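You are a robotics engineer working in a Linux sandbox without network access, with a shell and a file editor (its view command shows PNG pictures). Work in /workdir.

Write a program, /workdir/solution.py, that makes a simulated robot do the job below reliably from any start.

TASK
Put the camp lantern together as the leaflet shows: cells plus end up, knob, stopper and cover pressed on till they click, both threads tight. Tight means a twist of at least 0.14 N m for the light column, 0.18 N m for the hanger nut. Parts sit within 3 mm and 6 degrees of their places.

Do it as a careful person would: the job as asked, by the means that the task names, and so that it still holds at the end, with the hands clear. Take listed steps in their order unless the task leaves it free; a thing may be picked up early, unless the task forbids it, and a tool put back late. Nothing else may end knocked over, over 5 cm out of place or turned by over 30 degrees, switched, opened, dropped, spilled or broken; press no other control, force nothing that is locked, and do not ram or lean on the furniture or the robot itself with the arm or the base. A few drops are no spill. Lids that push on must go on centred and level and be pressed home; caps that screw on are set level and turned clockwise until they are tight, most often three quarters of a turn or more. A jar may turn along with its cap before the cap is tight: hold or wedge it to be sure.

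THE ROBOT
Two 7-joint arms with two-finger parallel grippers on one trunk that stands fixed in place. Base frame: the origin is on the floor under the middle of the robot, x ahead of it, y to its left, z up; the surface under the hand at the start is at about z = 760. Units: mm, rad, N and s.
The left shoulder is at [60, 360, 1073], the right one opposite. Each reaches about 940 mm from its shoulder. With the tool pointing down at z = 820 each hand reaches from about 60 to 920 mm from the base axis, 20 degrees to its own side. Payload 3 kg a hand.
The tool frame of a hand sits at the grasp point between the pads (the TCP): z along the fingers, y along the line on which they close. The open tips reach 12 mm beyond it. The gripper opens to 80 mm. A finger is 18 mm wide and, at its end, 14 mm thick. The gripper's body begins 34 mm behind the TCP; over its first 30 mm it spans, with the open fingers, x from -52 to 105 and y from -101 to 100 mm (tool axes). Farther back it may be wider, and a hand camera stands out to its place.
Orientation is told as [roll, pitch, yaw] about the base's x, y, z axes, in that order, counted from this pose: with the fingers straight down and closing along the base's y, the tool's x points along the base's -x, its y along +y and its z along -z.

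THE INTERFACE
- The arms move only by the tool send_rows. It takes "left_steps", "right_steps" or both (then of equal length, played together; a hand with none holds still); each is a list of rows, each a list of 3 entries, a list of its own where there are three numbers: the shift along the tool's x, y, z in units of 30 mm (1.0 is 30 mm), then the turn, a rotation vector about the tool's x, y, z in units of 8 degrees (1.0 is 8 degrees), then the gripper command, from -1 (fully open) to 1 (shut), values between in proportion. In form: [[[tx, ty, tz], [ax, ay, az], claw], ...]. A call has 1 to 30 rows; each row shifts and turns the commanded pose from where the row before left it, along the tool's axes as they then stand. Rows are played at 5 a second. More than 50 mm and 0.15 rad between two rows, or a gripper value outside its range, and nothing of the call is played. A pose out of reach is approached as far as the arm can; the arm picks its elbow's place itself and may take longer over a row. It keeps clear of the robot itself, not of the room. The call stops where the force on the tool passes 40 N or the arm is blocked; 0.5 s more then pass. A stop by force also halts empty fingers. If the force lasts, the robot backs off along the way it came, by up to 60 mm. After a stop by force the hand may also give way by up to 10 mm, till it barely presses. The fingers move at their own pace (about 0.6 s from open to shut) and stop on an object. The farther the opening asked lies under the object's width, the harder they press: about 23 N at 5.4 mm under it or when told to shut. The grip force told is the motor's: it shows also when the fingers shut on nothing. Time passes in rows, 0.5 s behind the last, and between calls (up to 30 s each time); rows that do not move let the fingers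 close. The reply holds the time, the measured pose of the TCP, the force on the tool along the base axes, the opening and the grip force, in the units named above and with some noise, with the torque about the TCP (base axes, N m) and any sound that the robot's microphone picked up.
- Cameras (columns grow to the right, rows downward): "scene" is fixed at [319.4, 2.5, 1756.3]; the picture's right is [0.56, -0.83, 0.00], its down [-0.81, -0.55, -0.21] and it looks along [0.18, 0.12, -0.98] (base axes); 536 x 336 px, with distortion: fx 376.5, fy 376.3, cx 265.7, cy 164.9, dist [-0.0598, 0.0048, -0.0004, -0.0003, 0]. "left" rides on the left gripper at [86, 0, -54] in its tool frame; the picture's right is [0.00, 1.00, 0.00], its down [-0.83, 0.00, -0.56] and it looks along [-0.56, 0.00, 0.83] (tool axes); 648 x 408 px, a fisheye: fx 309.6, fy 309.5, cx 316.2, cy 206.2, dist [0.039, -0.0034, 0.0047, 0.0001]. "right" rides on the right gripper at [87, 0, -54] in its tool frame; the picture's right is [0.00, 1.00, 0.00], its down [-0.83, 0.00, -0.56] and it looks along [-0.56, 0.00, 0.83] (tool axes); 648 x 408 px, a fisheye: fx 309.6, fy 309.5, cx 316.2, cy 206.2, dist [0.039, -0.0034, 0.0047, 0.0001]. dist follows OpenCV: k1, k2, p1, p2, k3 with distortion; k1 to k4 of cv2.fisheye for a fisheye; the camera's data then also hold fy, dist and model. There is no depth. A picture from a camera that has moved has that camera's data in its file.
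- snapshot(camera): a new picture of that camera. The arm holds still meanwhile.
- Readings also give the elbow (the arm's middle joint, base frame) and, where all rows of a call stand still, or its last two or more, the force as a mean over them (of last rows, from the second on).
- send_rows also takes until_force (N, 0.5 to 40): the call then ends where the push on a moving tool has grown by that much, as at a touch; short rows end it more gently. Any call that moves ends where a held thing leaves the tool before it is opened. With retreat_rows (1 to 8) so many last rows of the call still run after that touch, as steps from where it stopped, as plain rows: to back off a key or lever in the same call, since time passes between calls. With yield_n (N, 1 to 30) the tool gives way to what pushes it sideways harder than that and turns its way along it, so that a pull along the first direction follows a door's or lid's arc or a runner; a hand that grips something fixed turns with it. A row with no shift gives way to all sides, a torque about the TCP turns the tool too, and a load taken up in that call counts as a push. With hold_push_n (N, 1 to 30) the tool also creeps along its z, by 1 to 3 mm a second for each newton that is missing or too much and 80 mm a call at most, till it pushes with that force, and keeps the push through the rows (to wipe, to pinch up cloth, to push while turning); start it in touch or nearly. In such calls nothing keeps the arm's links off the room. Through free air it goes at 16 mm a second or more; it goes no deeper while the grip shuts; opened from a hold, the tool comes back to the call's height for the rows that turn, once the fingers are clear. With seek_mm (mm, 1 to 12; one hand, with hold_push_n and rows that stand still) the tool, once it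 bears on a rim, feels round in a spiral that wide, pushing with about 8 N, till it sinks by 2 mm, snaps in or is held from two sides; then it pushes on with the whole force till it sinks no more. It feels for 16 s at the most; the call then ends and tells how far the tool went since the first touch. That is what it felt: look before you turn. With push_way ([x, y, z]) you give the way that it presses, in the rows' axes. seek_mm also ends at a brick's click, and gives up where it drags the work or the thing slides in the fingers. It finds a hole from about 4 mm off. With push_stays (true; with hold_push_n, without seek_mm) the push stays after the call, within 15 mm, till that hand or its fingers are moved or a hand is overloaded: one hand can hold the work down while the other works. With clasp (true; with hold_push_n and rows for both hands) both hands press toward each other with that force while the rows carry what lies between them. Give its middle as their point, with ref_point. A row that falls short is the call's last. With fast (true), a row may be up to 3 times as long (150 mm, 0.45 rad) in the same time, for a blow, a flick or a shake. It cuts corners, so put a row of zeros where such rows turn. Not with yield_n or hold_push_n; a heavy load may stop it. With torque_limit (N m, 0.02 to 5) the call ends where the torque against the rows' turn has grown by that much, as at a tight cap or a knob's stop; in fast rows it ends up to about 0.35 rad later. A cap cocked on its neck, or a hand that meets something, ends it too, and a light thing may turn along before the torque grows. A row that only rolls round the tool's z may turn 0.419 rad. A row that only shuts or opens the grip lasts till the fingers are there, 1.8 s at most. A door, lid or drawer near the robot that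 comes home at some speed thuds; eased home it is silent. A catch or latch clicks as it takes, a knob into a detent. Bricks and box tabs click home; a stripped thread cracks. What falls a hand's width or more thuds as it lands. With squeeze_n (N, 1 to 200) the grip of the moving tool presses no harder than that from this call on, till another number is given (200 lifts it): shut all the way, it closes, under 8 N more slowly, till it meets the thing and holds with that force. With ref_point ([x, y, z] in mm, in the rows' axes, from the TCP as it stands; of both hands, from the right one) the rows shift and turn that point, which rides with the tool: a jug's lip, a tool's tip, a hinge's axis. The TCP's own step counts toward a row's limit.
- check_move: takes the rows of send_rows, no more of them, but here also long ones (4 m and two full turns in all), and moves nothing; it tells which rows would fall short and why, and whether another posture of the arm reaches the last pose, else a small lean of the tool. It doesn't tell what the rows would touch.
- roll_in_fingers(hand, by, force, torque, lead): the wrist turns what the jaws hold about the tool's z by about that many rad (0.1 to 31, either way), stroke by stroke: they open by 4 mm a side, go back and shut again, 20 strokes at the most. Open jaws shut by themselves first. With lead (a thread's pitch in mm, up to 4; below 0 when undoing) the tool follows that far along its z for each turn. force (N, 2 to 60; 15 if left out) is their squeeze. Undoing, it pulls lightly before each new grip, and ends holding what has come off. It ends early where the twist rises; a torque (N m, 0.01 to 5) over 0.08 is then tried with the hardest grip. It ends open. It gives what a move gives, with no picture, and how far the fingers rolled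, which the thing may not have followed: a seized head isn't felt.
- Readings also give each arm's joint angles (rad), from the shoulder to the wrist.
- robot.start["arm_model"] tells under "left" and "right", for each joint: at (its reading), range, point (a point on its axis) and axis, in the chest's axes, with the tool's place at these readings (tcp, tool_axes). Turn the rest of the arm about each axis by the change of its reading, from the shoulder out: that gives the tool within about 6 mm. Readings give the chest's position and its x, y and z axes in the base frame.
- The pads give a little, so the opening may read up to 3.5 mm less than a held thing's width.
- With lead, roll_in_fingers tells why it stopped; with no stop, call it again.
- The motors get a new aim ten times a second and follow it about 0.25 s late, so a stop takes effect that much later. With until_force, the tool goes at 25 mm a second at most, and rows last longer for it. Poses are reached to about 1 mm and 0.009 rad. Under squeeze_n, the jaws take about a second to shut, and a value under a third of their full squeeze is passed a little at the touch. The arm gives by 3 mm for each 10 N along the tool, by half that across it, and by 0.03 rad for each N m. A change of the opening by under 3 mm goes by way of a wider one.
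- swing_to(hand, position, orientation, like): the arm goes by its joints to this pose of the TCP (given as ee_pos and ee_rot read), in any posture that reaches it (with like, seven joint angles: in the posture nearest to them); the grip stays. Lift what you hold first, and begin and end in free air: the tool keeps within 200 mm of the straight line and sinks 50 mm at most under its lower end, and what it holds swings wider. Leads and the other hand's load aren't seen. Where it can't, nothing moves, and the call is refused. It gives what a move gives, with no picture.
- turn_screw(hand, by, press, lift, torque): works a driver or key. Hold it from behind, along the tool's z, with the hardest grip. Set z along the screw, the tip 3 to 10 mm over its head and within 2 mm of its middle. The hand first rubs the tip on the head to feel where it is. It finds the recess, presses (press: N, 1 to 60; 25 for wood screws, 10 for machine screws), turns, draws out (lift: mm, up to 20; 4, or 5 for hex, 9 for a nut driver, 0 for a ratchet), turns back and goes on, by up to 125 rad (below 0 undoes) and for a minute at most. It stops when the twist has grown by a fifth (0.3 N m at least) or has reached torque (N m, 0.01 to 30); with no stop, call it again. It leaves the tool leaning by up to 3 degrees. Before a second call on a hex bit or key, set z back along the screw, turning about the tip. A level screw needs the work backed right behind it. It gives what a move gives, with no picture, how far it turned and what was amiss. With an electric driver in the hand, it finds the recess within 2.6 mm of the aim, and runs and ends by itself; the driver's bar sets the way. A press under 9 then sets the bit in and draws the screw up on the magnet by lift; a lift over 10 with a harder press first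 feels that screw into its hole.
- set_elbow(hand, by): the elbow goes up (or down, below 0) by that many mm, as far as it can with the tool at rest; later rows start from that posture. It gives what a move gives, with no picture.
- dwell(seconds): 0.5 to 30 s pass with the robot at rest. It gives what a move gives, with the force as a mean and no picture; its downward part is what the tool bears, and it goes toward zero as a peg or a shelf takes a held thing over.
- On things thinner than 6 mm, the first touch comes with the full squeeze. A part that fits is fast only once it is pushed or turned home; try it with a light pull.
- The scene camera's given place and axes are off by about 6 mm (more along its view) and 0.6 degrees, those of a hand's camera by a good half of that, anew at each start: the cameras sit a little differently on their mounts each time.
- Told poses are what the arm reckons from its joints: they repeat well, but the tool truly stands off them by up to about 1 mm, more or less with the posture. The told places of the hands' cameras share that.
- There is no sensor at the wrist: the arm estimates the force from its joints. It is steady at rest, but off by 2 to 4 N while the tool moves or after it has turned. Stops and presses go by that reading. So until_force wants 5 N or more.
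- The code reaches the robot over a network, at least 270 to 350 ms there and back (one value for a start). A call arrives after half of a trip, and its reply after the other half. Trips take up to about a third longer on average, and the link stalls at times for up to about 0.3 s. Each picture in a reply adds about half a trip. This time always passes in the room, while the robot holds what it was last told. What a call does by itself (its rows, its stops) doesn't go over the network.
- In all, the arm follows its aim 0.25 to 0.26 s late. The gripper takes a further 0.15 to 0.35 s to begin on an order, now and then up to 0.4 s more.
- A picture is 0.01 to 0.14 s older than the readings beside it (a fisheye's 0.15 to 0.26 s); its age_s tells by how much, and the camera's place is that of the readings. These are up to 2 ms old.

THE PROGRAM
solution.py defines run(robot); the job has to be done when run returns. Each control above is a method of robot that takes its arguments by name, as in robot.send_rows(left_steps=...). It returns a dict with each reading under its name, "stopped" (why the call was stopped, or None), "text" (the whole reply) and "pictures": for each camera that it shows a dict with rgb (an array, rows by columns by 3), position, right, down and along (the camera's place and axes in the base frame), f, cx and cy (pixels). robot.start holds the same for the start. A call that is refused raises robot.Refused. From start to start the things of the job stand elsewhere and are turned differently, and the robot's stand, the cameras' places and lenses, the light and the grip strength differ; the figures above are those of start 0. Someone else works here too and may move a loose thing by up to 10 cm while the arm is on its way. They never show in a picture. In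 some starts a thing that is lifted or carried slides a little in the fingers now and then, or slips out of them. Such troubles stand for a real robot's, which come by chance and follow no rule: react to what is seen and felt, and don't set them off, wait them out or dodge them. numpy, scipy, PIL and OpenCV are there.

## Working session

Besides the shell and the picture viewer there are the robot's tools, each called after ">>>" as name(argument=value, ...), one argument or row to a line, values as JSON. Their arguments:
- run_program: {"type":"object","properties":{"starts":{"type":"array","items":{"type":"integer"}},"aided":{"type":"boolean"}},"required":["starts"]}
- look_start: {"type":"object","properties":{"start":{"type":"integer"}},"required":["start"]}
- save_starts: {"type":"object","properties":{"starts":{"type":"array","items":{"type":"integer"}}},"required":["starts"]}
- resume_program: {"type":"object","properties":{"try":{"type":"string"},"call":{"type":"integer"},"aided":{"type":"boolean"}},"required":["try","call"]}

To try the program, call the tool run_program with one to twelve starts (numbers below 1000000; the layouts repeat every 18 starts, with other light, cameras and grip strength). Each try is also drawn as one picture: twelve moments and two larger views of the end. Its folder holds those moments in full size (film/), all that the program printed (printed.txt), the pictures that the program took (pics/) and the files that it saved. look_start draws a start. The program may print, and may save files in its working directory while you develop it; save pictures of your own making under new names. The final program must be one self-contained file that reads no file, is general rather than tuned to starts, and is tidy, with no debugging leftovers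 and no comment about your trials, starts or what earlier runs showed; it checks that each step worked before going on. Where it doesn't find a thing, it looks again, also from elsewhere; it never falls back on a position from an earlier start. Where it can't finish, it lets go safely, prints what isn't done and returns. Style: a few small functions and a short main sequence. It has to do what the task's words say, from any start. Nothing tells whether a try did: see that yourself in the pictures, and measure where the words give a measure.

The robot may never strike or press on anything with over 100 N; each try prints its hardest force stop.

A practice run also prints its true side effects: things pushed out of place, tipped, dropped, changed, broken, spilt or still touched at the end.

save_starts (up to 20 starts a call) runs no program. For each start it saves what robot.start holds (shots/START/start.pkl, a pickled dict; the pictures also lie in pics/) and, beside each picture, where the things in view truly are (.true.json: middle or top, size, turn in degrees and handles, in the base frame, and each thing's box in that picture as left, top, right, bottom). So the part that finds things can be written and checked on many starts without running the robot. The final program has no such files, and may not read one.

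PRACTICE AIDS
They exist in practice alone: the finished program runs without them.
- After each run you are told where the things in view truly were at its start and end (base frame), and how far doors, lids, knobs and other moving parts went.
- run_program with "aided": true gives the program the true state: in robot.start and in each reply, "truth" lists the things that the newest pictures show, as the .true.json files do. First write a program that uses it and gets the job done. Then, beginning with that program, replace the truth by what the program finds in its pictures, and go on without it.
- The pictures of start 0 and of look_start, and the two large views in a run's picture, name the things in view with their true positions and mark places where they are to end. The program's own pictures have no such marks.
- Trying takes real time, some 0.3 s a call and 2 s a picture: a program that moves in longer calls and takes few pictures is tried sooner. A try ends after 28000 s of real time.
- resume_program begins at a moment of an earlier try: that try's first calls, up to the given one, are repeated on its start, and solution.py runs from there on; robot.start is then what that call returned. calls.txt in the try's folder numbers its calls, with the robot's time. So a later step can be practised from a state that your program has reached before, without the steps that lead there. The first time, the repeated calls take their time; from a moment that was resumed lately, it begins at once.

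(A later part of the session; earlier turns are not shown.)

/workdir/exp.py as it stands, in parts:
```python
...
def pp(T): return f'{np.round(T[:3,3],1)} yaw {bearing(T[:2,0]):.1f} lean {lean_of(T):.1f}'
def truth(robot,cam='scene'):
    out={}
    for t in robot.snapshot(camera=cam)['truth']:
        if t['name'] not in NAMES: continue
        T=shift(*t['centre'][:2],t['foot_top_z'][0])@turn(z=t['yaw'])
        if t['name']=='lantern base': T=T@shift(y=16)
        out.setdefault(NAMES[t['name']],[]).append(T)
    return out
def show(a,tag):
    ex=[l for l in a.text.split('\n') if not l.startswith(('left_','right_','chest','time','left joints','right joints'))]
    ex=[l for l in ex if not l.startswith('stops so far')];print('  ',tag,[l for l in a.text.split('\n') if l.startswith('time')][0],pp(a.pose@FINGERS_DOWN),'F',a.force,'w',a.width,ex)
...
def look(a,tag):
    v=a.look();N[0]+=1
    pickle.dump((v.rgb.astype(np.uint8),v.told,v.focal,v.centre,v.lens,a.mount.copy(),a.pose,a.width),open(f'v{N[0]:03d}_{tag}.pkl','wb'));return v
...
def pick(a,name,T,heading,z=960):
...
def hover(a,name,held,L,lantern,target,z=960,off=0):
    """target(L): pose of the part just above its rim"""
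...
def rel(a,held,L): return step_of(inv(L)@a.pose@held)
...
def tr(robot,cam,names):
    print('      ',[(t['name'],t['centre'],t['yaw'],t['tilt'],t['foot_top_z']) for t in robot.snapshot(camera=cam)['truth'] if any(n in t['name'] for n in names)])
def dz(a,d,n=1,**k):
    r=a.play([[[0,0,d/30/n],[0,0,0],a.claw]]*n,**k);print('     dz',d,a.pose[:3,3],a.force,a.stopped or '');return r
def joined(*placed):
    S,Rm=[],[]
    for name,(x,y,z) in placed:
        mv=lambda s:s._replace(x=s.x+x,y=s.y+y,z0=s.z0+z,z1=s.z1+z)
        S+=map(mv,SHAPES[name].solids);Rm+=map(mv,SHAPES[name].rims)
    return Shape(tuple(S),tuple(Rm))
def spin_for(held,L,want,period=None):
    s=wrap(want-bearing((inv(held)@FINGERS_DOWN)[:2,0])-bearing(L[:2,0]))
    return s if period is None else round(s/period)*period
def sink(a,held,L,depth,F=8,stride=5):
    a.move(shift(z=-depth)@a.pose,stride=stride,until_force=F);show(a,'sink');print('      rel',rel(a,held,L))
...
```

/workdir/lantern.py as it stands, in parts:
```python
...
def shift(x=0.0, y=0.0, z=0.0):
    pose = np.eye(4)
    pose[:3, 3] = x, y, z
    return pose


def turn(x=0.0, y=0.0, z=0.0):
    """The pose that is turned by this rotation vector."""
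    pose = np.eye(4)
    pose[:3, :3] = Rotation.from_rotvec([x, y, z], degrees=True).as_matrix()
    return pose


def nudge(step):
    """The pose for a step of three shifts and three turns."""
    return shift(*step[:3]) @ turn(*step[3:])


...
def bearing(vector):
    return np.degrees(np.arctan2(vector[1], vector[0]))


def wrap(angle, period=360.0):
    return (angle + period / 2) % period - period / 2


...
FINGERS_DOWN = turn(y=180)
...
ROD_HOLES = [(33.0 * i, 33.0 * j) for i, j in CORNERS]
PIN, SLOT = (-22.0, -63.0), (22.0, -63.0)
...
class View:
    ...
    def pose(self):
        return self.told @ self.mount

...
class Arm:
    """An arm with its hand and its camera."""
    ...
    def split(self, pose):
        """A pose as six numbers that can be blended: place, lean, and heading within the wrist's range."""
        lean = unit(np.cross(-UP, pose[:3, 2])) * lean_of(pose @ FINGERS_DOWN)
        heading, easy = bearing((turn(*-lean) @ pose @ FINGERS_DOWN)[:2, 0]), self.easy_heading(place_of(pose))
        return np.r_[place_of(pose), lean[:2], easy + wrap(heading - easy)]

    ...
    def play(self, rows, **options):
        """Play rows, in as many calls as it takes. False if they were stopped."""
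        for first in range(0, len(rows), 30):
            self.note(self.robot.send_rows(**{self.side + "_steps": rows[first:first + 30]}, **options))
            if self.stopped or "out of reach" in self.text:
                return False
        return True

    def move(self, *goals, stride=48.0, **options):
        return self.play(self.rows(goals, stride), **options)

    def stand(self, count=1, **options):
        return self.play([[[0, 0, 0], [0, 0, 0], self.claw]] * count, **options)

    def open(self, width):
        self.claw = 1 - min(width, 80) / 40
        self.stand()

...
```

>>> resume_program(
  try="013_start1",
  call=145,
  aided=true,
)

```text
start 1: the program ran to its end; ended at 290 s after 60 calls; force stops 1, the hardest at 44 N; side effects: lantern cover is still touched; picture: runs/024_start1/film.png
truly, at the start (base frame, mm): lantern base middle [691.0, 59.0, 785.0], turned 117.0 degrees; purple cell middle [692.0, 347.0, 799.0], turned -90.0 degrees; purple cell middle [692.0, 309.0, 799.0], turned -90.0 degrees; purple cell middle [692.0, 271.0, 799.0], turned -90.0 degrees; purple cell middle [760.0, 161.0, 793.0], turned -78.0 degrees; frosted globe middle [603.0, 209.0, 803.0], turned -120.0 degrees; guard rod middle [692.0, -33.0, 808.0], turned -90.0 degrees; guard rod middle [692.0, -71.0, 808.0], turned -90.0 degrees; guard rod middle [692.0, -109.0, 808.0], turned -90.0 degrees; guard rod middle [692.0, -147.0, 808.0], turned -90.0 degrees; lantern roof middle [543.0, 89.0, 778.0], turned -69.0 degrees; dimmer knob middle [538.0, -201.0, 774.0], turned -105.0 degrees; port stopper middle [458.0, -37.0, 776.0], turned 62.0 degrees; battery cover middle [578.0, 377.0, 802.0], turned 42.0 degrees; light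 column middle [405.0, 119.0, 807.0], turned 42.0 degrees; hanger nut middle [452.0, 65.0, 783.0], turned 12.0 degrees
truly, at the end (base frame, mm): lantern base middle [691.0, 58.0, 785.0], turned 118.0 degrees; frosted globe middle [604.0, 209.0, 803.0], turned -120.0 degrees; guard rod middle [692.0, -33.0, 808.0], turned -92.0 degrees; guard rod middle [692.0, -71.0, 808.0], turned -90.0 degrees; guard rod middle [692.0, -109.0, 808.0], turned -90.0 degrees; guard rod middle [692.0, -147.0, 808.0], turned -90.0 degrees; lantern roof middle [544.0, 89.0, 778.0], turned -69.0 degrees; port stopper middle [722.0, 100.0, 792.0], turned 119.0 degrees; battery cover middle [677.0, 51.0, 832.0], turned 28.0 degrees; light column middle [405.0, 119.0, 807.0], turned 42.0 degrees; hanger nut middle [453.0, 65.0, 783.0], turned 12.0 degrees; beige kit board middle [583.0, 100.0, 771.0], turned -90.0 degrees; cross bit middle [790.0, 76.0, 766.0], turned -92.0 degrees; pocket pry bar middle [791.0, 100.0, 764.0], turned -92.0 degrees; flat bit middle [791.0, 110.0, 766.0], turned -92.0 degrees; pry bar cover plate middle [791.0, 112.0, 768.0], turned -92.0 degrees
7.4  50.5 868.9] yaw -63.8 lean 1.1 [ 0.7 -0.1 36.1]  [-0.58, 1.41, 0.84]
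twist [677.4  50.4 868.9] yaw -64.5 lean 1.1 [-0.1  0.2 35.8]  [-0.44, 1.17, 0.94]
twist [677.2  50.6 868.3] yaw -66.1 lean 0.4 [-2.3  0.8 35.5]  [-0.39, 0.35, 0.62]
       [('lantern base', [690.0, 58.0, 785.0], 117.0, 0, [766.0, 804.0]), ('battery cover', [676.0, 51.0, 832.0], 27.0, 0, [796.0, 868.0])]
lifted 867.7 [ 1.4  0.2 21. ]
reseat [677.2  50.5 867.7] yaw -61.6 lean 0.1 [-0.1  0.1 24.5]  [-0.3, 0.08, -1.15]
relax [677.2  50.4 867.7] yaw -61.4 lean 0.1 [ 1.7 -1.6 19.2]  [-0.24, -0.03, -1.11]
press [677.5  50.8 867.7] yaw -61.5 lean 0.0 [-2.4  1.   3.7]  [-0.09, -0.03, -0.02]
side [677.5  50.6 867.7] yaw -61.4 lean 0.0 [-2.9  1.2  3.3]  [-0.06, 0.09, 0.03]
side [677.5  50.7 867.7] yaw -61.4 lean 0.1 [ 1.5 -3.2  2. ]  [-0.05, 0.26, -0.01]
side [677.   51.3 867.9] yaw -61.4 lean 0.4 [ 3.5 -4.   1.2]  [-0.11, 0.17, 0.01]
side [676.9  51.5 867.9] yaw -61.4 lean 0.4 [ 2.2 -5.   1. ]  [-0.1, 0.19, 0.03]
side [676.1  53.  868. ] yaw -61.3 lean 0.4 [ 3.7 -3.7  0.6]  [-0.32, 0.21, -0.07]
side [675.6  53.7 868.1] yaw -61.4 lean 0.7 [ 3.2 -5.9  0.4]  [-0.33, 0.11, -0.15]
side [674.9  55.5 867.8] yaw -61.4 lean 0.3 [ 2.3 -4.2  1. ]  [-0.35, 0.26, -0.09]
side [674.4  56.3 868. ] yaw -61.3 lean 0.6 [ 4.7 -4.   0.8]  [-0.5, 0.13, 0.06]
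       [('lantern base', [688.0, 64.0, 785.0], 118.0, 1, [766.0, 805.0]), ('battery cover', [674.0, 56.0, 833.0], 28.0, 1, [796.0, 869.0])]
lifted 871.7 [ 0.5 -0.1 -6.8]
reseat [677.9  50.3 867.8] yaw -62.1 lean 0.4 [ 2.6 -1.3 -1.6]  [-0.12, 0.14, -0.05]
relax [678.1  50.6 869.4] yaw -62.1 lean 0.3 [ 0.9  0.4 -6.3]  [-0.11, 0.07, 0.04]
press [678.6  50.2 867.8] yaw -62.1 lean 0.4 [-3.5  3.5 15.6]  [-0.13, 0.56, -0.06]
press [678.7  50.2 867.8] yaw -62.1 lean 0.4 [-4.3  3.8 17.3]  [-0.08, 0.55, -0.03]
press [678.8  50.1 867.8] yaw -62.0 lean 0.4 [-5.9  4.9 20.8]  [-0.13, 0.5, -0.12]
press [678.9  50.  867.8] yaw -62.0 lean 0.4 [-6.6  5.2 22.9]  [-0.06, 0.57, -0.05]
press [679.   49.9 867.8] yaw -62.0 lean 0.5 [-8.   5.8 26.5]  [-0.03, 0.64, -0.03]
press [679.2  49.8 867.7] yaw -62.0 lean 0.5 [-9.   6.1 28.3]  [-0.07, 0.71, -0.05]
       [('lantern base', [692.0, 58.0, 785.0], 118.0, 0, [766.0, 804.0]), ('battery cover', [678.0, 50.0, 832.0], 28.0, 0, [796.0, 868.0])]
lifted 867.8 [ 7.5 -1.3 10.4]
reseat [678.1  50.2 867.5] yaw -61.9 lean 0.1 [ 9.4 -2.3 15.1]  [-0.45, 0.25, 0.04]
relax [677.9  50.3 867.5] yaw -61.8 lean 0.1 [ 9.5 -1.7  9.2]  [-0.49, 0.2, -0.07]
```

```bash
cd /workdir; cat runs/024_start1/printed.txt | cut -c1-200 | head -30
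```

```text
shut [678.1  49.7 869.4] yaw -62.1 lean 0.2 [ 0.2  0.3 -0.4]  [-0.3, 0.19, -0.05]
press [678.2  49.6 869.4] yaw -62.1 lean 0.3 [-9.3  5.5 25.2]  [-0.15, 0.49, -0.03]
tilt [678.4  49.5 869.4] yaw -62.0 lean 0.2 [-10.5   5.7  25. ]  [0.04, 0.24, -0.07]
tilt [678.6  49.5 869.4] yaw -62.0 lean 0.2 [-6.7  4.2 24. ]  [0.17, 0.01, 0.01]
tilt [678.8  49.4 869.6] yaw -61.9 lean 0.2 [-7.1  3.7 24. ]  [0.41, -0.23, 0.0]
tilt [679.   49.3 869.6] yaw -61.9 lean 0.0 [-7.8  3.6 24. ]  [0.46, -0.52, 0.11]
tilt [679.2  49.2 869.6] yaw -61.8 lean 0.0 [-7.3  3.4 23.8]  [0.49, -0.59, 0.08]
tilt [679.5  49.2 869. ] yaw -61.9 lean 1.1 [-7.6  5.1 24.3]  [0.2, -0.34, -0.08]
tilt [679.6  49.2 868.9] yaw -61.9 lean 1.4 [-5.2  3.8 23.4]  [0.13, -0.59, 0.01]
tilt [679.8  49.1 868.7] yaw -61.9 lean 1.8 [-2.7  3.1 22.8]  [0.32, -0.6, 0.02]
tilt [679.9  49.  868.7] yaw -61.9 lean 1.9 [-3.1  2.9 23.2]  [0.57, -0.75, 0.04]
       [('lantern base', [693.0, 57.0, 785.0], 118.0, 0, [766.0, 804.0]), ('battery cover', [678.0, 49.0, 832.0], 28.0, 0, [796.0, 868.0])]
lifted 869.9 [10.1 -4.4  9.7]
reseat [676.8  49.8 869.6] yaw -61.7 lean 0.8 [ 8.2 -5.3 17.9]  [-0.64, 0.97, 0.24]
relax [676.4  50.2 869.6] yaw -61.7 lean 0.8 [ 5.2 -4.8 12.6]  [-0.64, 0.79, 0.28]
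press [677.7  50.9 868.8] yaw -61.8 lean 1.5 [ 4.3  0.5 33.9]  [-0.7, 1.37, 0.15]
twist [677.6  50.9 868.8] yaw -61.9 lean 1.5 [ 3.   1.  35.3]  [-0.71, 1.33, 0.37]
twist [677.5  50.9 868.8] yaw -62.2 lean 1.5 [ 2.9  0.3 35.3]  [-0.48, 1.42, 0.6]
twist [677.4  50.7 868.8] yaw -62.6 lean 1.3 [ 2.7  0.6 35.1]  [-0.7, 1.33, 0.76]
twist [677.4  50.7 868.8] yaw -63.0 lean 1.3 [ 0.6  0.1 35.7]  [-0.52, 1.42, 0.78]
twist [677.4  50.5 868.9] yaw -63.8 lean 1.1 [ 0.7 -0.1 36.1]  [-0.58, 1.41, 0.84]
twist [677.4  50.4 868.9] yaw -64.5 lean 1.1 [-0.1  0.2 35.8]  [-0.44, 1.17, 0.94]
twist [677.2  50.6 868.3] yaw -66.1 lean 0.4 [-2.3  0.8 35.5]  [-0.39, 0.35, 0.62]
       [('lantern base', [690.0, 58.0, 785.0], 117.0, 0, [766.0, 804.0]), ('battery cover', [676.0, 51.0, 832.0], 27.0, 0, [796.0, 868.0])]
lifted 867.7 [ 1.4  0.2 21. ]
reseat [677.2  50.5 867.7] yaw -61.6 lean 0.1 [-0.1  0.1 24.5]  [-0.3, 0.08, -1.15]
relax [677.2  50.4 867.7] yaw -61.4 lean 0.1 [ 1.7 -1.6 19.2]  [-0.24, -0.03, -1.11]
press [677.5  50.8 867.7] yaw -61.5 lean 0.0 [-2.4  1.   3.7]  [-0.09, -0.03, -0.02]
side [677.5  50.6 867.7] yaw -61.4 lean 0.0 [-2.9  1.2  3.3]  [-0.06, 0.09, 0.03]
side [677.5  50.7 867.7] yaw -61.4 lean 0.1 [ 1.5 -3.2  2. ]  [-0.05, 0.26, -0.01]
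```

```bash
cd /workdir; sed -n 156,205p runs/023_start1/calls.txt | tr '\n' ';'; cat > solution.py <<'E'
import sys; sys.path.insert(0,'/workdir')
from exp import *
def run(robot):
    a=Arm(robot,'left');a.mount[:]=nudge([1.88,-1.18,-0.36,0.07,0.09,-0.06]);a.claw=1-30/40
    def tq(): return [l for l in a.text.split('\n') if 'left_ft_torque' in l or 'left_finger_force' in l]
    def roll(d,per=23.9): 
        n=int(abs(d)/per)+1;a.play([[[0,0,0],[0,0,d/n/8],a.claw]]*n)
    def say(tag): print(tag,pp(a.pose@FINGERS_DOWN),a.force,tq(),end='');tr(robot,'left',('base','column','battery'))
    say('start')
    a.claw=1;a.stand(4,squeeze_n=6);say('shut')
    roll(55);say('free')
    for N in (6,10,14,18,22,30,45):
        a.open(30);a.claw=1;a.stand(4,squeeze_n=N);say(f'shut {N}')
        for k in range(3):
            roll(10,5);say('  ')
    for k in range(4): dz(a,-2.5)
    say('lifted')
E
```

```text
156 230.8 s send_rows;157 231.8 s send_rows;158 233.1 s send_rows;159 235.2 s send_rows;160 236.4 s send_rows;161 237.8 s send_rows;162 238.1 s snapshot;163 238.6 s snapshot;164 240.3 s send_rows;165 243.3 s send_rows;166 244.7 s send_rows;167 247.7 s send_rows;168 248.1 s snapshot;169 248.5 s snapshot;170 250.3 s send_rows;171 254.0 s send_rows;172 256.2 s send_rows;173 259.2 s send_rows;174 259.5 s snapshot;175 260.0 s snapshot;176 261.9 s send_rows;177 265.7 s send_rows;178 267.8 s send_rows;179 271.0 s send_rows;180 271.3 s snapshot;181 271.8 s snapshot;182 273.7 s send_rows;183 276.7 s send_rows;184 278.6 s send_rows;185 281.6 s send_rows;186 281.9 s snapshot;187 282.4 s snapshot;188 284.2 s send_rows;189 287.3 s send_rows;190 289.0 s send_rows;191 292.0 s send_rows;192 292.3 s snapshot;193 292.8 s snapshot;194 294.7 s send_rows;195 298.2 s send_rows;196 299.7 s send_rows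;197 302.7 s send_rows;198 303.0 s snapshot;199 303.4 s snapshot;200 304.6 s send_rows;201 306.0 s send_rows;202 310.8 s send_rows;203 311.1 s snapshot;204 312.5 s send_rows;205 312.8 s snapshot;
```

>>> resume_program(
  try="023_start1",
  call=185,
  aided=true,
)

```text
start 1: the program ran to its end; ended at 362 s after 73 calls; force stops 0; side effects: lantern column is still touched; picture: runs/025_start1/film.png
truly, at the start (base frame, mm): lantern base middle [691.0, 59.0, 785.0], turned 117.0 degrees; purple cell middle [692.0, 347.0, 799.0], turned -90.0 degrees; purple cell middle [692.0, 309.0, 799.0], turned -90.0 degrees; purple cell middle [692.0, 271.0, 799.0], turned -90.0 degrees; purple cell middle [760.0, 161.0, 793.0], turned -78.0 degrees; frosted globe middle [603.0, 209.0, 803.0], turned -120.0 degrees; guard rod middle [692.0, -33.0, 808.0], turned -90.0 degrees; guard rod middle [692.0, -71.0, 808.0], turned -90.0 degrees; guard rod middle [692.0, -109.0, 808.0], turned -90.0 degrees; guard rod middle [692.0, -147.0, 808.0], turned -90.0 degrees; lantern roof middle [543.0, 89.0, 778.0], turned -69.0 degrees; dimmer knob middle [538.0, -201.0, 774.0], turned -105.0 degrees; port stopper middle [458.0, -37.0, 776.0], turned 62.0 degrees; battery cover middle [578.0, 377.0, 802.0], turned 42.0 degrees; light column middle [405.0, 119.0, 807.0], turned 42.0 degrees; hanger nut middle [452.0, 65.0, 783.0], turned 12.0 degrees
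truly, at the end (base frame, mm): lantern base middle [693.0, 47.0, 795.0], turned 83.0 degrees; frosted globe middle [603.0, 209.0, 803.0], turned -120.0 degrees; guard rod middle [692.0, -33.0, 808.0], turned -92.0 degrees; guard rod middle [692.0, -71.0, 808.0], turned -90.0 degrees; guard rod middle [692.0, -109.0, 808.0], turned -90.0 degrees; guard rod middle [692.0, -147.0, 808.0], turned -90.0 degrees; lantern roof middle [543.0, 89.0, 778.0], turned -69.0 degrees; dimmer knob middle [737.0, 20.0, 807.0], turned -51.0 degrees; port stopper middle [742.0, 64.0, 801.0], turned 84.0 degrees; battery cover middle [677.0, 49.0, 842.0], turned -7.0 degrees; light column middle [677.0, 49.0, 917.0], turned 118.0 degrees; hanger nut middle [452.0, 65.0, 783.0], turned 12.0 degrees; beige kit board middle [582.0, 100.0, 771.0], turned -90.0 degrees; tip-end screw middle [789.0, 51.0, 767.0], turned -92.0 degrees; cross bit middle [790.0, 76.0, 766.0], turned -92.0 degrees; pocket pry bar middle [791.0, 100.0, 764.0], turned -92.0 degrees
.5] yaw -174.4 lean 0.6 [-0.3 -0.5  0.3] ['left_ft_torque: [0.46, -0.16, 0.19]', 'left_finger_force: 25.9']       [('lantern base', [693.0, 55.0, 785.0], 110.0, 0, [766.0, 804.0]), ('battery cover', [678.0, 50.0, 832.0], 20.0, 0, [796.0, 868.0]), ('light column', [678.0, 50.0, 907.0], 145.0, 0, [860.0, 954.0])]
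   [677.   50.2 927.5] yaw 175.9 lean 0.7 [ 0.7 -0.3 -0.7] ['left_ft_torque: [0.44, -0.32, 0.48]', 'left_finger_force: 26.2']       [('lantern base', [693.0, 55.0, 785.0], 110.0, 0, [766.0, 804.0]), ('battery cover', [678.0, 50.0, 832.0], 20.0, 0, [796.0, 868.0]), ('light column', [678.0, 50.0, 907.0], 145.0, 0, [860.0, 954.0])]
shut 45 [677.6  50.  928. ] yaw 175.4 lean 0.8 [0.2 1.4 0.3] ['left_ft_torque: [0.3, -0.48, 0.11]', 'left_finger_force: 44.7']       [('lantern base', [693.0, 55.0, 785.0], 110.0, 0, [766.0, 804.0]), ('battery cover', [678.0, 50.0, 832.0], 20.0, 0, [796.0, 868.0]), ('light column', [678.0, 50.0, 907.0], 145.0, 0, [860.0, 954.0])]
   [677.2  49.  928.1] yaw 165.7 lean 0.5 [ 1.5 -2.2 -0.3] ['left_ft_torque: [0.18, -0.11, 0.28]', 'left_finger_force: 45.3']       [('lantern base', [694.0, 51.0, 785.0], 101.0, 0, [766.0, 804.0]), ('battery cover', [678.0, 48.0, 832.0], 11.0, 0, [796.0, 868.0]), ('light column', [678.0, 48.0, 907.0], 136.0, 0, [860.0, 954.0])]
   [677.8  50.2 928.1] yaw 156.0 lean 0.4 [0.5 0.1 0.8] ['left_ft_torque: [0.39, -0.12, 0.1]', 'left_finger_force: 45.0']       [('lantern base', [694.0, 50.0, 785.0], 93.0, 0, [766.0, 804.0]), ('battery cover', [678.0, 49.0, 832.0], 2.0, 0, [796.0, 868.0]), ('light column', [678.0, 49.0, 907.0], 127.0, 0, [860.0, 954.0])]
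   [677.3  50.7 928.1] yaw 145.8 lean 0.5 [ 0.1 -0.5  0.2] ['left_ft_torque: [0.33, -0.3, 0.23]', 'left_finger_force: 45.5']       [('lantern base', [694.0, 48.0, 785.0], 83.0, 0, [766.0, 804.0]), ('battery cover', [678.0, 49.0, 832.0], -7.0, 0, [796.0, 868.0]), ('light column', [678.0, 49.0, 907.0], 118.0, 0, [860.0, 954.0])]
     dz -2.5 [677.4  50.5 928.1] [ 1.2 -1.7 -4.8] 
     dz -2.5 [677.3  49.8 930.5] [ 1.1 -0.9 -6.5] 
     dz -2.5 [677.7  49.8 935.5] [ 0.3  0.  -6.5] 
     dz -2.5 [677.1  49.9 937.8] [ 0.3 -0.2 -6.7] 
lifted [677.1  49.9 937.8] yaw 145.5 lean 0.3 [ 0.3 -0.2 -6.7] ['left_ft_torque: [0.44, -0.43, -0.02]', 'left_finger_force: 44.9']       [('lantern base', [693.0, 47.0, 795.0], 83.0, 0, [775.0, 814.0]), ('battery cover', [677.0, 49.0, 842.0], -7.0, 0, [806.0, 878.0]), ('light column', [677.0, 49.0, 917.0], 118.0, 0, [870.0, 964.0])]
```

```bash
cd /workdir; cat runs/025_start1/printed.txt | sed "s/'left_ft_torque: //; s/left_finger_force: //; s/lantern //; s/battery //; s/light //" | cut -c1-290 | head -50
```

```text
start [677.6  50.3 928.2] yaw 51.0 lean 0.3 [ 0.   1.1 -2. ] [[-0.23, 0.0, 0.05]', '0.0']       [('base', [691.0, 55.0, 785.0], 114.0, 0, [766.0, 804.0]), ('cover', [676.0, 49.0, 832.0], 24.0, 0, [796.0, 868.0]), ('column', [676.0, 49.0, 908.0], -126.0, 0, [861.0, 955.0])]
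shut [677.5  49.9 927.8] yaw 50.4 lean 0.4 [-0.5  1.  -2.1] [[-0.31, -0.09, 0.17]', '6.4']       [('base', [691.0, 55.0, 785.0], 114.0, 0, [766.0, 804.0]), ('cover', [676.0, 49.0, 832.0], 24.0, 0, [796.0, 868.0]), ('column', [676.0, 49.0, 908.0], -126.0, 0, [861.0, 955.0])]
free [677.7  49.5 927.8] yaw -4.8 lean 0.5 [ 2.2 -1.2 -1.4] [[-0.11, 0.03, 0.06]', '5.7']       [('base', [691.0, 56.0, 785.0], 114.0, 0, [766.0, 804.0]), ('cover', [676.0, 49.0, 832.0], 24.0, 0, [796.0, 868.0]), ('column', [676.0, 49.0, 908.0], 179.0, 0, [861.0, 955.0])]
shut 6 [677.6  49.5 928. ] yaw -4.8 lean 0.5 [ 2.  -1.  -0.5] [[-0.19, -0.06, -0.04]', '5.3']       [('base', [691.0, 56.0, 785.0], 114.0, 0, [766.0, 804.0]), ('cover', [676.0, 49.0, 832.0], 24.0, 0, [796.0, 868.0]), ('column', [676.0, 49.0, 908.0], 179.0, 0, [861.0, 955.0])]
   [676.7  49.8 928.2] yaw -14.5 lean 0.5 [ 1.2 -1.4 -1.9] [[-0.13, -0.1, 0.12]', '5.1']       [('base', [691.0, 56.0, 785.0], 114.0, 0, [766.0, 804.0]), ('cover', [676.0, 49.0, 832.0], 24.0, 0, [796.0, 868.0]), ('column', [676.0, 49.0, 908.0], 175.0, 0, [861.0, 955.0])]
   [676.9  49.4 928.1] yaw -24.7 lean 0.6 [-1.3  0.  -1. ] [[-0.02, -0.24, 0.13]', '5.2']       [('base', [691.0, 56.0, 785.0], 114.0, 0, [766.0, 804.0]), ('cover', [676.0, 49.0, 832.0], 24.0, 0, [796.0, 868.0]), ('column', [676.0, 49.0, 907.0], 170.0, 0, [860.0, 954.0])]
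   [677.3  49.2 927.8] yaw -34.8 lean 0.5 [ 0.2 -0.4 -0.9] [[0.14, -0.05, 0.12]', '5.7']       [('base', [691.0, 56.0, 785.0], 114.0, 0, [766.0, 804.0]), ('cover', [676.0, 49.0, 832.0], 24.0, 0, [796.0, 868.0]), ('column', [676.0, 49.0, 907.0], 170.0, 0, [860.0, 954.0])]
shut 10 [676.5  49.9 928. ] yaw -34.8 lean 0.5 [-1.7 -1.3 -0.5] [[0.08, -0.34, 0.12]', '8.1']       [('base', [691.0, 56.0, 785.0], 114.0, 0, [766.0, 804.0]), ('cover', [676.0, 49.0, 832.0], 24.0, 0, [796.0, 868.0]), ('column', [676.0, 49.0, 907.0], 170.0, 0, [860.0, 954.0])]
   [677.3  49.2 928.2] yaw -44.6 lean 0.4 [-1.5 -1.1 -0.5] [[0.16, -0.06, 0.03]', '8.5']       [('base', [691.0, 56.0, 785.0], 114.0, 0, [766.0, 804.0]), ('cover', [676.0, 49.0, 832.0], 24.0, 0, [796.0, 868.0]), ('column', [676.0, 49.0, 907.0], 170.0, 0, [860.0, 954.0])]
   [677.   49.4 928.2] yaw -54.6 lean 0.5 [ 0.7 -1.6 -2. ] [[0.12, -0.14, 0.04]', '8.0']       [('base', [691.0, 56.0, 785.0], 114.0, 0, [766.0, 804.0]), ('cover', [676.0, 49.0, 832.0], 24.0, 0, [796.0, 868.0]), ('column', [676.0, 49.0, 907.0], 166.0, 0, [860.0, 954.0])]
   [677.2  49.  928.2] yaw -64.4 lean 0.4 [-0.6 -1.8  0.5] [[0.14, -0.04, 0.06]', '8.4']       [('base', [691.0, 56.0, 785.0], 114.0, 0, [766.0, 804.0]), ('cover', [676.0, 49.0, 832.0], 24.0, 0, [796.0, 868.0]), ('column', [676.0, 49.0, 907.0], 166.0, 0, [860.0, 954.0])]
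shut 14 [676.7  50.  927.9] yaw -64.4 lean 0.4 [ 0.7  0.7 -0.3] [[0.06, -0.03, 0.14]', '12.4']       [('base', [691.0, 56.0, 785.0], 114.0, 0, [766.0, 804.0]), ('cover', [676.0, 49.0, 832.0], 24.0, 0, [796.0, 868.0]), ('column', [676.0, 49.0, 907.0], 166.0, 0, [860.0, 954.0])]
   [676.8  49.8 927.9] yaw -74.4 lean 0.5 [ 0.5  0.1 -1.2] [[0.21, -0.1, 0.12]', '12.6']       [('base', [691.0, 56.0, 785.0], 114.0, 0, [766.0, 804.0]), ('cover', [676.0, 49.0, 832.0], 24.0, 0, [796.0, 868.0]), ('column', [676.0, 49.0, 907.0], 163.0, 0, [860.0, 954.0])]
   [676.8  49.9 927.9] yaw -84.4 lean 0.5 [-0.1 -0.5 -0.9] [[0.1, -0.34, 0.25]', '12.7']       [('base', [691.0, 56.0, 785.0], 114.0, 0, [766.0, 804.0]), ('cover', [676.0, 49.0, 832.0], 24.0, 0, [796.0, 868.0]), ('column', [676.0, 49.0, 907.0], 160.0, 0, [860.0, 954.0])]
   [676.8  49.9 927.9] yaw -94.4 lean 0.4 [ 0.4 -1.1  0.4] [[0.48, -0.08, 0.25]', '12.8']       [('base', [691.0, 56.0, 785.0], 114.0, 0, [766.0, 804.0]), ('cover', [676.0, 49.0, 832.0], 24.0, 0, [796.0, 868.0]), ('column', [676.0, 49.0, 907.0], 160.0, 0, [860.0, 954.0])]
shut 18 [676.8  50.  927.9] yaw -94.3 lean 0.8 [ 0.3 -0.4 -0.4] [[0.45, 0.06, 0.22]', '15.4']       [('base', [691.0, 56.0, 785.0], 114.0, 0, [766.0, 804.0]), ('cover', [676.0, 49.0, 832.0], 24.0, 0, [796.0, 868.0]), ('column', [676.0, 49.0, 907.0], 160.0, 0, [860.0, 954.0])]
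   [676.9  50.1 927.8] yaw -104.1 lean 0.6 [-1.1  0.2  0.2] [[0.3, -0.14, 0.13]', '16.2']       [('base', [691.0, 56.0, 785.0], 114.0, 0, [766.0, 804.0]), ('cover', [676.0, 49.0, 832.0], 24.0, 0, [796.0, 868.0]), ('column', [676.0, 49.0, 907.0], 158.0, 0, [860.0, 954.0])]
   [676.9  49.6 927.9] yaw -114.4 lean 0.6 [-1.  -1.4  0.2] [[0.31, -0.27, 0.19]', '16.6']       [('base', [691.0, 56.0, 785.0], 114.0, 0, [766.0, 804.0]), ('cover', [676.0, 49.0, 832.0], 24.0, 0, [796.0, 868.0]), ('column', [676.0, 49.0, 907.0], 157.0, 0, [860.0, 954.0])]
   [677.2  50.1 927.9] yaw -124.4 lean 0.4 [-1.7 -0.9 -0.8] [[0.53, -0.25, 0.16]', '16.2']       [('base', [691.0, 56.0, 785.0], 113.0, 0, [766.0, 804.0]), ('cover', [677.0, 50.0, 832.0], 23.0, 0, [796.0, 868.0]), ('column', [677.0, 50.0, 907.0], 157.0, 0, [860.0, 954.0])]
shut 22 [677.1  50.1 927.9] yaw -124.4 lean 0.6 [ 0.8 -1.2 -0.4] [[0.56, -0.13, 0.08]', '22.3']       [('base', [691.0, 56.0, 785.0], 113.0, 0, [766.0, 804.0]), ('cover', [677.0, 50.0, 832.0], 23.0, 0, [796.0, 868.0]), ('column', [677.0, 50.0, 907.0], 157.0, 0, [860.0, 954.0])]
   [677.1  50.2 927.8] yaw -134.4 lean 0.5 [ 0.6 -0.6 -0.8] [[0.28, -0.14, 0.32]', '22.0']       [('base', [691.0, 56.0, 785.0], 113.0, 0, [766.0, 804.0]), ('cover', [677.0, 50.0, 832.0], 23.0, 0, [796.0, 868.0]), ('column', [677.0, 50.0, 907.0], 151.0, 0, [860.0, 954.0])]
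   [677.4  50.1 927.8] yaw -144.1 lean 0.5 [ 0.6 -1.4 -1. ] [[0.48, -0.14, 0.19]', '21.9']       [('base', [691.0, 56.0, 785.0], 113.0, 0, [766.0, 804.0]), ('cover', [677.0, 50.0, 832.0], 23.0, 0, [796.0, 868.0]), ('column', [677.0, 50.0, 907.0], 148.0, 0, [860.0, 954.0])]
   [676.8  50.5 927.8] yaw -154.1 lean 0.6 [-0.8  0.5  1.1] [[0.47, -0.17, 0.28]', '22.6']       [('base', [692.0, 56.0, 785.0], 113.0, 0, [766.0, 804.0]), ('cover', [677.0, 50.0, 832.0], 22.0, 0, [796.0, 868.0]), ('column', [677.0, 50.0, 907.0], 147.0, 0, [860.0, 954.0])]
shut 30 [676.9  50.2 927.5] yaw -154.4 lean 0.6 [-0.3  0.3  0. ] [[0.38, -0.22, -0.07]', '26.0']       [('base', [692.0, 56.0, 785.0], 113.0, 0, [766.0, 804.0]), ('cover', [677.0, 50.0, 832.0], 22.0, 0, [796.0, 868.0]), ('column', [677.0, 50.0, 907.0], 148.0, 0, [860.0, 954.0])]
   [677.3  49.8 927.5] yaw -164.0 lean 0.7 [ 0.2 -0.6  0.1] [[0.43, -0.19, 0.36]', '26.8']       [('base', [693.0, 55.0, 785.0], 110.0, 0, [766.0, 804.0]), ('cover', [678.0, 50.0, 832.0], 20.0, 0, [796.0, 868.0]), ('column', [678.0, 50.0, 907.0], 145.0, 0, [860.0, 954.0])]
   [676.9  50.  927.5] yaw -174.4 lean 0.6 [-0.3 -0.5  0.3] [[0.46, -0.16, 0.19]', '25.9']       [('base', [693.0, 55.0, 785.0], 110.0, 0, [766.0, 804.0]), ('cover', [678.0, 50.0, 832.0], 20.0, 0, [796.0, 868.0]), ('column', [678.0, 50.0, 907.0], 145.0, 0, [860.0, 954.0])]
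   [677.   50.2 927.5] yaw 175.9 lean 0.7 [ 0.7 -0.3 -0.7] [[0.44, -0.32, 0.48]', '26.2']       [('base', [693.0, 55.0, 785.0], 110.0, 0, [766.0, 804.0]), ('cover', [678.0, 50.0, 832.0], 20.0, 0, [796.0, 868.0]), ('column', [678.0, 50.0, 907.0], 145.0, 0, [860.0, 954.0])]
shut 45 [677.6  50.  928. ] yaw 175.4 lean 0.8 [0.2 1.4 0.3] [[0.3, -0.48, 0.11]', '44.7']       [('base', [693.0, 55.0, 785.0], 110.0, 0, [766.0, 804.0]), ('cover', [678.0, 50.0, 832.0], 20.0, 0, [796.0, 868.0]), ('column', [678.0, 50.0, 907.0], 145.0, 0, [860.0, 954.0])]
   [677.2  49.  928.1] yaw 165.7 lean 0.5 [ 1.5 -2.2 -0.3] [[0.18, -0.11, 0.28]', '45.3']       [('base', [694.0, 51.0, 785.0], 101.0, 0, [766.0, 804.0]), ('cover', [678.0, 48.0, 832.0], 11.0, 0, [796.0, 868.0]), ('column', [678.0, 48.0, 907.0], 136.0, 0, [860.0, 954.0])]
   [677.8  50.2 928.1] yaw 156.0 lean 0.4 [0.5 0.1 0.8] [[0.39, -0.12, 0.1]', '45.0']       [('base', [694.0, 50.0, 785.0], 93.0, 0, [766.0, 804.0]), ('cover', [678.0, 49.0, 832.0], 2.0, 0, [796.0, 868.0]), ('column', [678.0, 49.0, 907.0], 127.0, 0, [860.0, 954.0])]
   [677.3  50.7 928.1] yaw 145.8 lean 0.5 [ 0.1 -0.5  0.2] [[0.33, -0.3, 0.23]', '45.5']       [('base', [694.0, 48.0, 785.0], 83.0, 0, [766.0, 804.0]), ('cover', [678.0, 49.0, 832.0], -7.0, 0, [796.0, 868.0]), ('column', [678.0, 49.0, 907.0], 118.0, 0, [860.0, 954.0])]
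     dz -2.5 [677.4  50.5 928.1] [ 1.2 -1.7 -4.8] 
     dz -2.5 [677.3  49.8 930.5] [ 1.1 -0.9 -6.5] 
     dz -2.5 [677.7  49.8 935.5] [ 0.3  0.  -6.5] 
     dz -2.5 [677.1  49.9 937.8] [ 0.3 -0.2 -6.7] 
lifted [677.1  49.9 937.8] yaw 145.5 lean 0.3 [ 0.3 -0.2 -6.7] [[0.44, -0.43, -0.02]', '44.9']       [('base', [693.0, 47.0, 795.0], 83.0, 0, [775.0, 814.0]), ('cover', [677.0, 49.0, 842.0], -7.0, 0, [806.0, 878.0]), ('column', [677.0, 49.0, 917.0], 118.0, 0, [870.0, 964.0])]
```

```bash
cd /workdir
tail -9 runs/025_start1/calls.txt | tr '\n' ';'; cat > solution.py <<'E'
import sys; sys.path.insert(0,'/workdir')
from exp import *
def run(robot):
    a=Arm(robot,'left');a.mount[:]=nudge([1.88,-1.18,-0.36,0.07,0.09,-0.06]);a.claw=1
    b=Arm(robot,'right');b.mount[:]=nudge([0.02,-1.7,-0.41,-0.4,0.14,-0.04])
    placed=[('base',(0,0,0)),('knob',(*PIN,22)),('stopper',(*SLOT,14.7)),('cover',(0,0,30)),('column',(0,0,94.3))]
    a.open(30);a.stand(1,squeeze_n=200);L=truth(robot,'left')['base'][0];print(pp(L))
    a.move(shift(z=70)@a.pose,stride=25)
    held=pick(a,'globe',shift(603,209,766),lambda T:-60,z=990)
    spin=spin_for(held,L,-60)
    held,L=hover(a,'globe',held,L,joined(*placed),lambda L:L@shift(0,0,190)@turn(z=spin),z=1050,off=0)
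    a.move(L@shift(0,0,108)@turn(z=spin)@inv(held),stride=10,until_force=6);show(a,'above');print('      rel',rel(a,held,L));look(a,'globeabove')
    sink(a,held,L,26,7,3);look(a,'globein')
    a.open(70);show(a,'open');a.move(shift(z=70)@a.pose,stride=25);look(a,'globeafter');tr(robot,'left',('base','globe'))
    a.move(shift(350,450,1050)@FINGERS_DOWN)
    placed.append(('globe',(0,0,88)))
    for at,c in zip(ROD_HOLES,[(692,-147,766),(692,-109,766),(692,-71,766),(692,-33,766)]):
        held=pick(b,'rod',shift(*c),lambda T:90)
        b.move(shift(z=30)@b.pose,stride=20)
        radial=bearing(L[:2,:2]@at);want=radial if abs(wrap(radial-80))<90 else radial+180
        spin=spin_for(held,L,want)
        held,L=hover(b,'rod',held,L,joined(*placed),lambda L:L@shift(*at,88)@turn(z=spin),z=1060)
        sink(b,held,L,25,7,3);z=rel(b,held,L)[2];look(b,'rodin')
        if z>85:
            b.stand(3,hold_push_n=6,seek_mm=3);show(b,'seek');print('      rel',rel(b,held,L));z=rel(b,held,L)[2]
        b.open(18);show(b,'open');b.move(shift(z=70)@b.pose,stride=25);look(b,'rodafter');placed.append(('rod',(*at,z)))
    tr(robot,'right',('base','rod'))
    held=pick(b,'roof',shift(543,89,766)@turn(z=-69),lambda T:21,z=1000)
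    spin=spin_for(held,L,60,90)
    held,L=hover(b,'roof',held,L,joined(*placed),lambda L:L@shift(0,0,190)@turn(z=spin),z=1060,off=70)
    b.move(shift(z=.1)@b.pose)
    sink(b,held,L,36,6,3);look(b,'roofin')
    b.open(45);show(b,'open');b.move(shift(z=70)@b.pose,stride=25);look(b,'roofafter');tr(robot,'right',('base','roof','rod','globe'))
    b.move(shift(z=10)@b.pose)
E
```

```text
250 355.3 s send_rows;251 355.6 s snapshot;252 357.2 s send_rows;253 357.5 s snapshot;254 358.7 s send_rows;255 359.7 s send_rows;256 360.8 s send_rows;257 361.8 s send_rows;258 362.1 s snapshot;
```

>>> resume_program(
  try="025_start1",
  call=252,
  aided=true,
)

```text
start 1: the program ran to its end; ended at 525 s after 117 calls; force stops 0; side effects: none; picture: runs/026_start1/film.png
truly, at the start (base frame, mm): lantern base middle [691.0, 59.0, 785.0], turned 117.0 degrees; purple cell middle [692.0, 347.0, 799.0], turned -90.0 degrees; purple cell middle [692.0, 309.0, 799.0], turned -90.0 degrees; purple cell middle [692.0, 271.0, 799.0], turned -90.0 degrees; purple cell middle [760.0, 161.0, 793.0], turned -78.0 degrees; frosted globe middle [603.0, 209.0, 803.0], turned -120.0 degrees; guard rod middle [692.0, -33.0, 808.0], turned -90.0 degrees; guard rod middle [692.0, -71.0, 808.0], turned -90.0 degrees; guard rod middle [692.0, -109.0, 808.0], turned -90.0 degrees; guard rod middle [692.0, -147.0, 808.0], turned -90.0 degrees; lantern roof middle [543.0, 89.0, 778.0], turned -69.0 degrees; dimmer knob middle [538.0, -201.0, 774.0], turned -105.0 degrees; port stopper middle [458.0, -37.0, 776.0], turned 62.0 degrees; battery cover middle [578.0, 377.0, 802.0], turned 42.0 degrees; light column middle [405.0, 119.0, 807.0], turned 42.0 degrees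; hanger nut middle [452.0, 65.0, 783.0], turned 12.0 degrees
truly, at the end (base frame, mm): lantern base middle [694.0, 48.0, 785.0], turned 83.0 degrees; frosted globe middle [677.0, 49.0, 891.0], turned -119.0 degrees; guard rod middle [692.0, -33.0, 808.0], turned -92.0 degrees; guard rod middle [706.0, 13.0, 885.0], turned -52.0 degrees; guard rod middle [641.0, 21.0, 885.0], turned -142.0 degrees; guard rod middle [649.0, 86.0, 885.0], turned -52.0 degrees; lantern roof middle [678.0, 49.0, 933.0], turned -7.0 degrees; dimmer knob middle [738.0, 21.0, 797.0], turned -51.0 degrees; battery cover middle [678.0, 49.0, 832.0], turned -7.0 degrees; light column middle [678.0, 49.0, 907.0], turned 118.0 degrees; hanger nut middle [452.0, 65.0, 783.0], turned 12.0 degrees; beige kit board middle [582.0, 100.0, 771.0], turned -90.0 degrees; cross bit middle [790.0, 76.0, 766.0], turned -92.0 degrees; pry bar cover plate middle [791.0, 112.0, 768.0], turned -92.0 degrees; pocket pry bar middle [791.0, 100.0, 764.0], turned -92.0 degrees; flat bit middle [791.0, 110.0, 766.0], turned -92.0 degrees
.0 []
held [-0.1   0.08  0.01 -0.11 -0.21  0.01] 0.20008390216174088 108
lantern [677.3  48.9 766.2] yaw 82.9 lean 0.1 [-0.01 -0.08 -0.16 -0.05  0.05 -0.45] 0.7817503200512725 613
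   near time: 487.0 [713.3  80.2 971.5] yaw 38.3 lean 2.1 F [ 2.2 -0.2  0.4] w 0.0 []
     off [-0.37 -0.82  3.31 -0.18  0.07  0.44]
     off [-0.12  1.04  1.7   0.33 -0.05 -0.08]
     off [-0.23  0.17  1.21 -0.18  0.07 -0.08]
   sink time: 491.6 [713.4  80.2 944. ] yaw 37.8 lean 2.1 F [0.1 0.3 0.4] w 0.0 []
      rel [  32.68  -32.17   63.81   -0.01    0.25 -134.99]
   open time: 493.3 [713.5  80.2 944.1] yaw 37.8 lean 2.1 F [0.1 0.2 0.4] w 17.8 []
       [('lantern base', [694.0, 48.0, 785.0], 83.0, 0, [766.0, 804.0]), ('guard rod', [692.0, -33.0, 808.0], -92.0, 0, [766.0, 851.0]), ('guard rod', [706.0, 13.0, 885.0], -52.0, 0, [842.0, 927.0]), ('guard rod', [641.0, 21.0, 885.0], -142.0, 0, [842.0, 927.0]), ('guard rod', [649.0, 86.0, 885.0], -52.0, 0, [842.0, 927.0])]
roof at [542.5  88.3 766.3] yaw -68.6 lean 0.4 0.8039779110285626
   at grip time: 503.0 [542.3  88.3 792.2] yaw 21.1 lean 0.1 F [0.2 0.  0.9] w 46.5 []
   shut time: 504.9 [542.2  88.3 792.2] yaw 20.7 lean 0.0 F [0.6 0.  1.2] w 33.2 []
   hover time: 509.8 [ 677.9  116.  1059.4] yaw 78.5 lean 0.2 F [-0.9 -1.5 -1.9] w 33.2 ['right hand out of reach, approached as far as the arm can: row 13 (row 13: the arm is stretched; short by 10.0 mm and 0.07 rad)']
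held [-0.68  0.46 -1.01 -0.16 -0.31 -0.04] 0.8596541344055108 266
lantern [677.8  49.3 766.1] yaw 83.2 lean 0.3 [ 0.46 -0.43 -0.11 -0.13 -0.14  0.26] 0.778317497369231 702
   near time: 513.4 [676.7  47.5 984. ] yaw 82.4 lean 1.0 F [ 0.   0.7 -2. ] w 33.2 []
     off [-0.28 -0.63  3.   -0.24 -0.14  0.03]
     off [0.23 0.73 2.   0.17 0.2  0.03]
     off [-0.26 -0.23  1.51  0.17  0.2   0.03]
   sink time: 519.9 [677.7  47.4 946.5] yaw 82.4 lean 0.5 F [-0.1  0.8  0.7] w 33.2 []
      rel [ -0.56  -0.45 155.5    0.15  -0.02 -89.97]
   open time: 521.8 [677.6  47.5 945.9] yaw 82.4 lean 0.8 F [-0.4  1.2  1.3] w 45.1 []
       [('lantern base', [694.0, 48.0, 785.0], 83.0, 0, [766.0, 804.0]), ('frosted globe', [677.0, 49.0, 891.0], -119.0, 0, [854.0, 928.0]), ('guard rod', [692.0, -33.0, 808.0], -92.0, 0, [766.0, 851.0]), ('guard rod', [706.0, 13.0, 885.0], -52.0, 0, [842.0, 927.0]), ('guard rod', [641.0, 21.0, 885.0], -142.0, 0, [842.0, 927.0]), ('guard rod', [649.0, 86.0, 885.0], -52.0, 0, [842.0, 927.0]), ('lantern roof', [678.0, 49.0, 933.0], -7.0, 0, [920.0, 945.0])]
```

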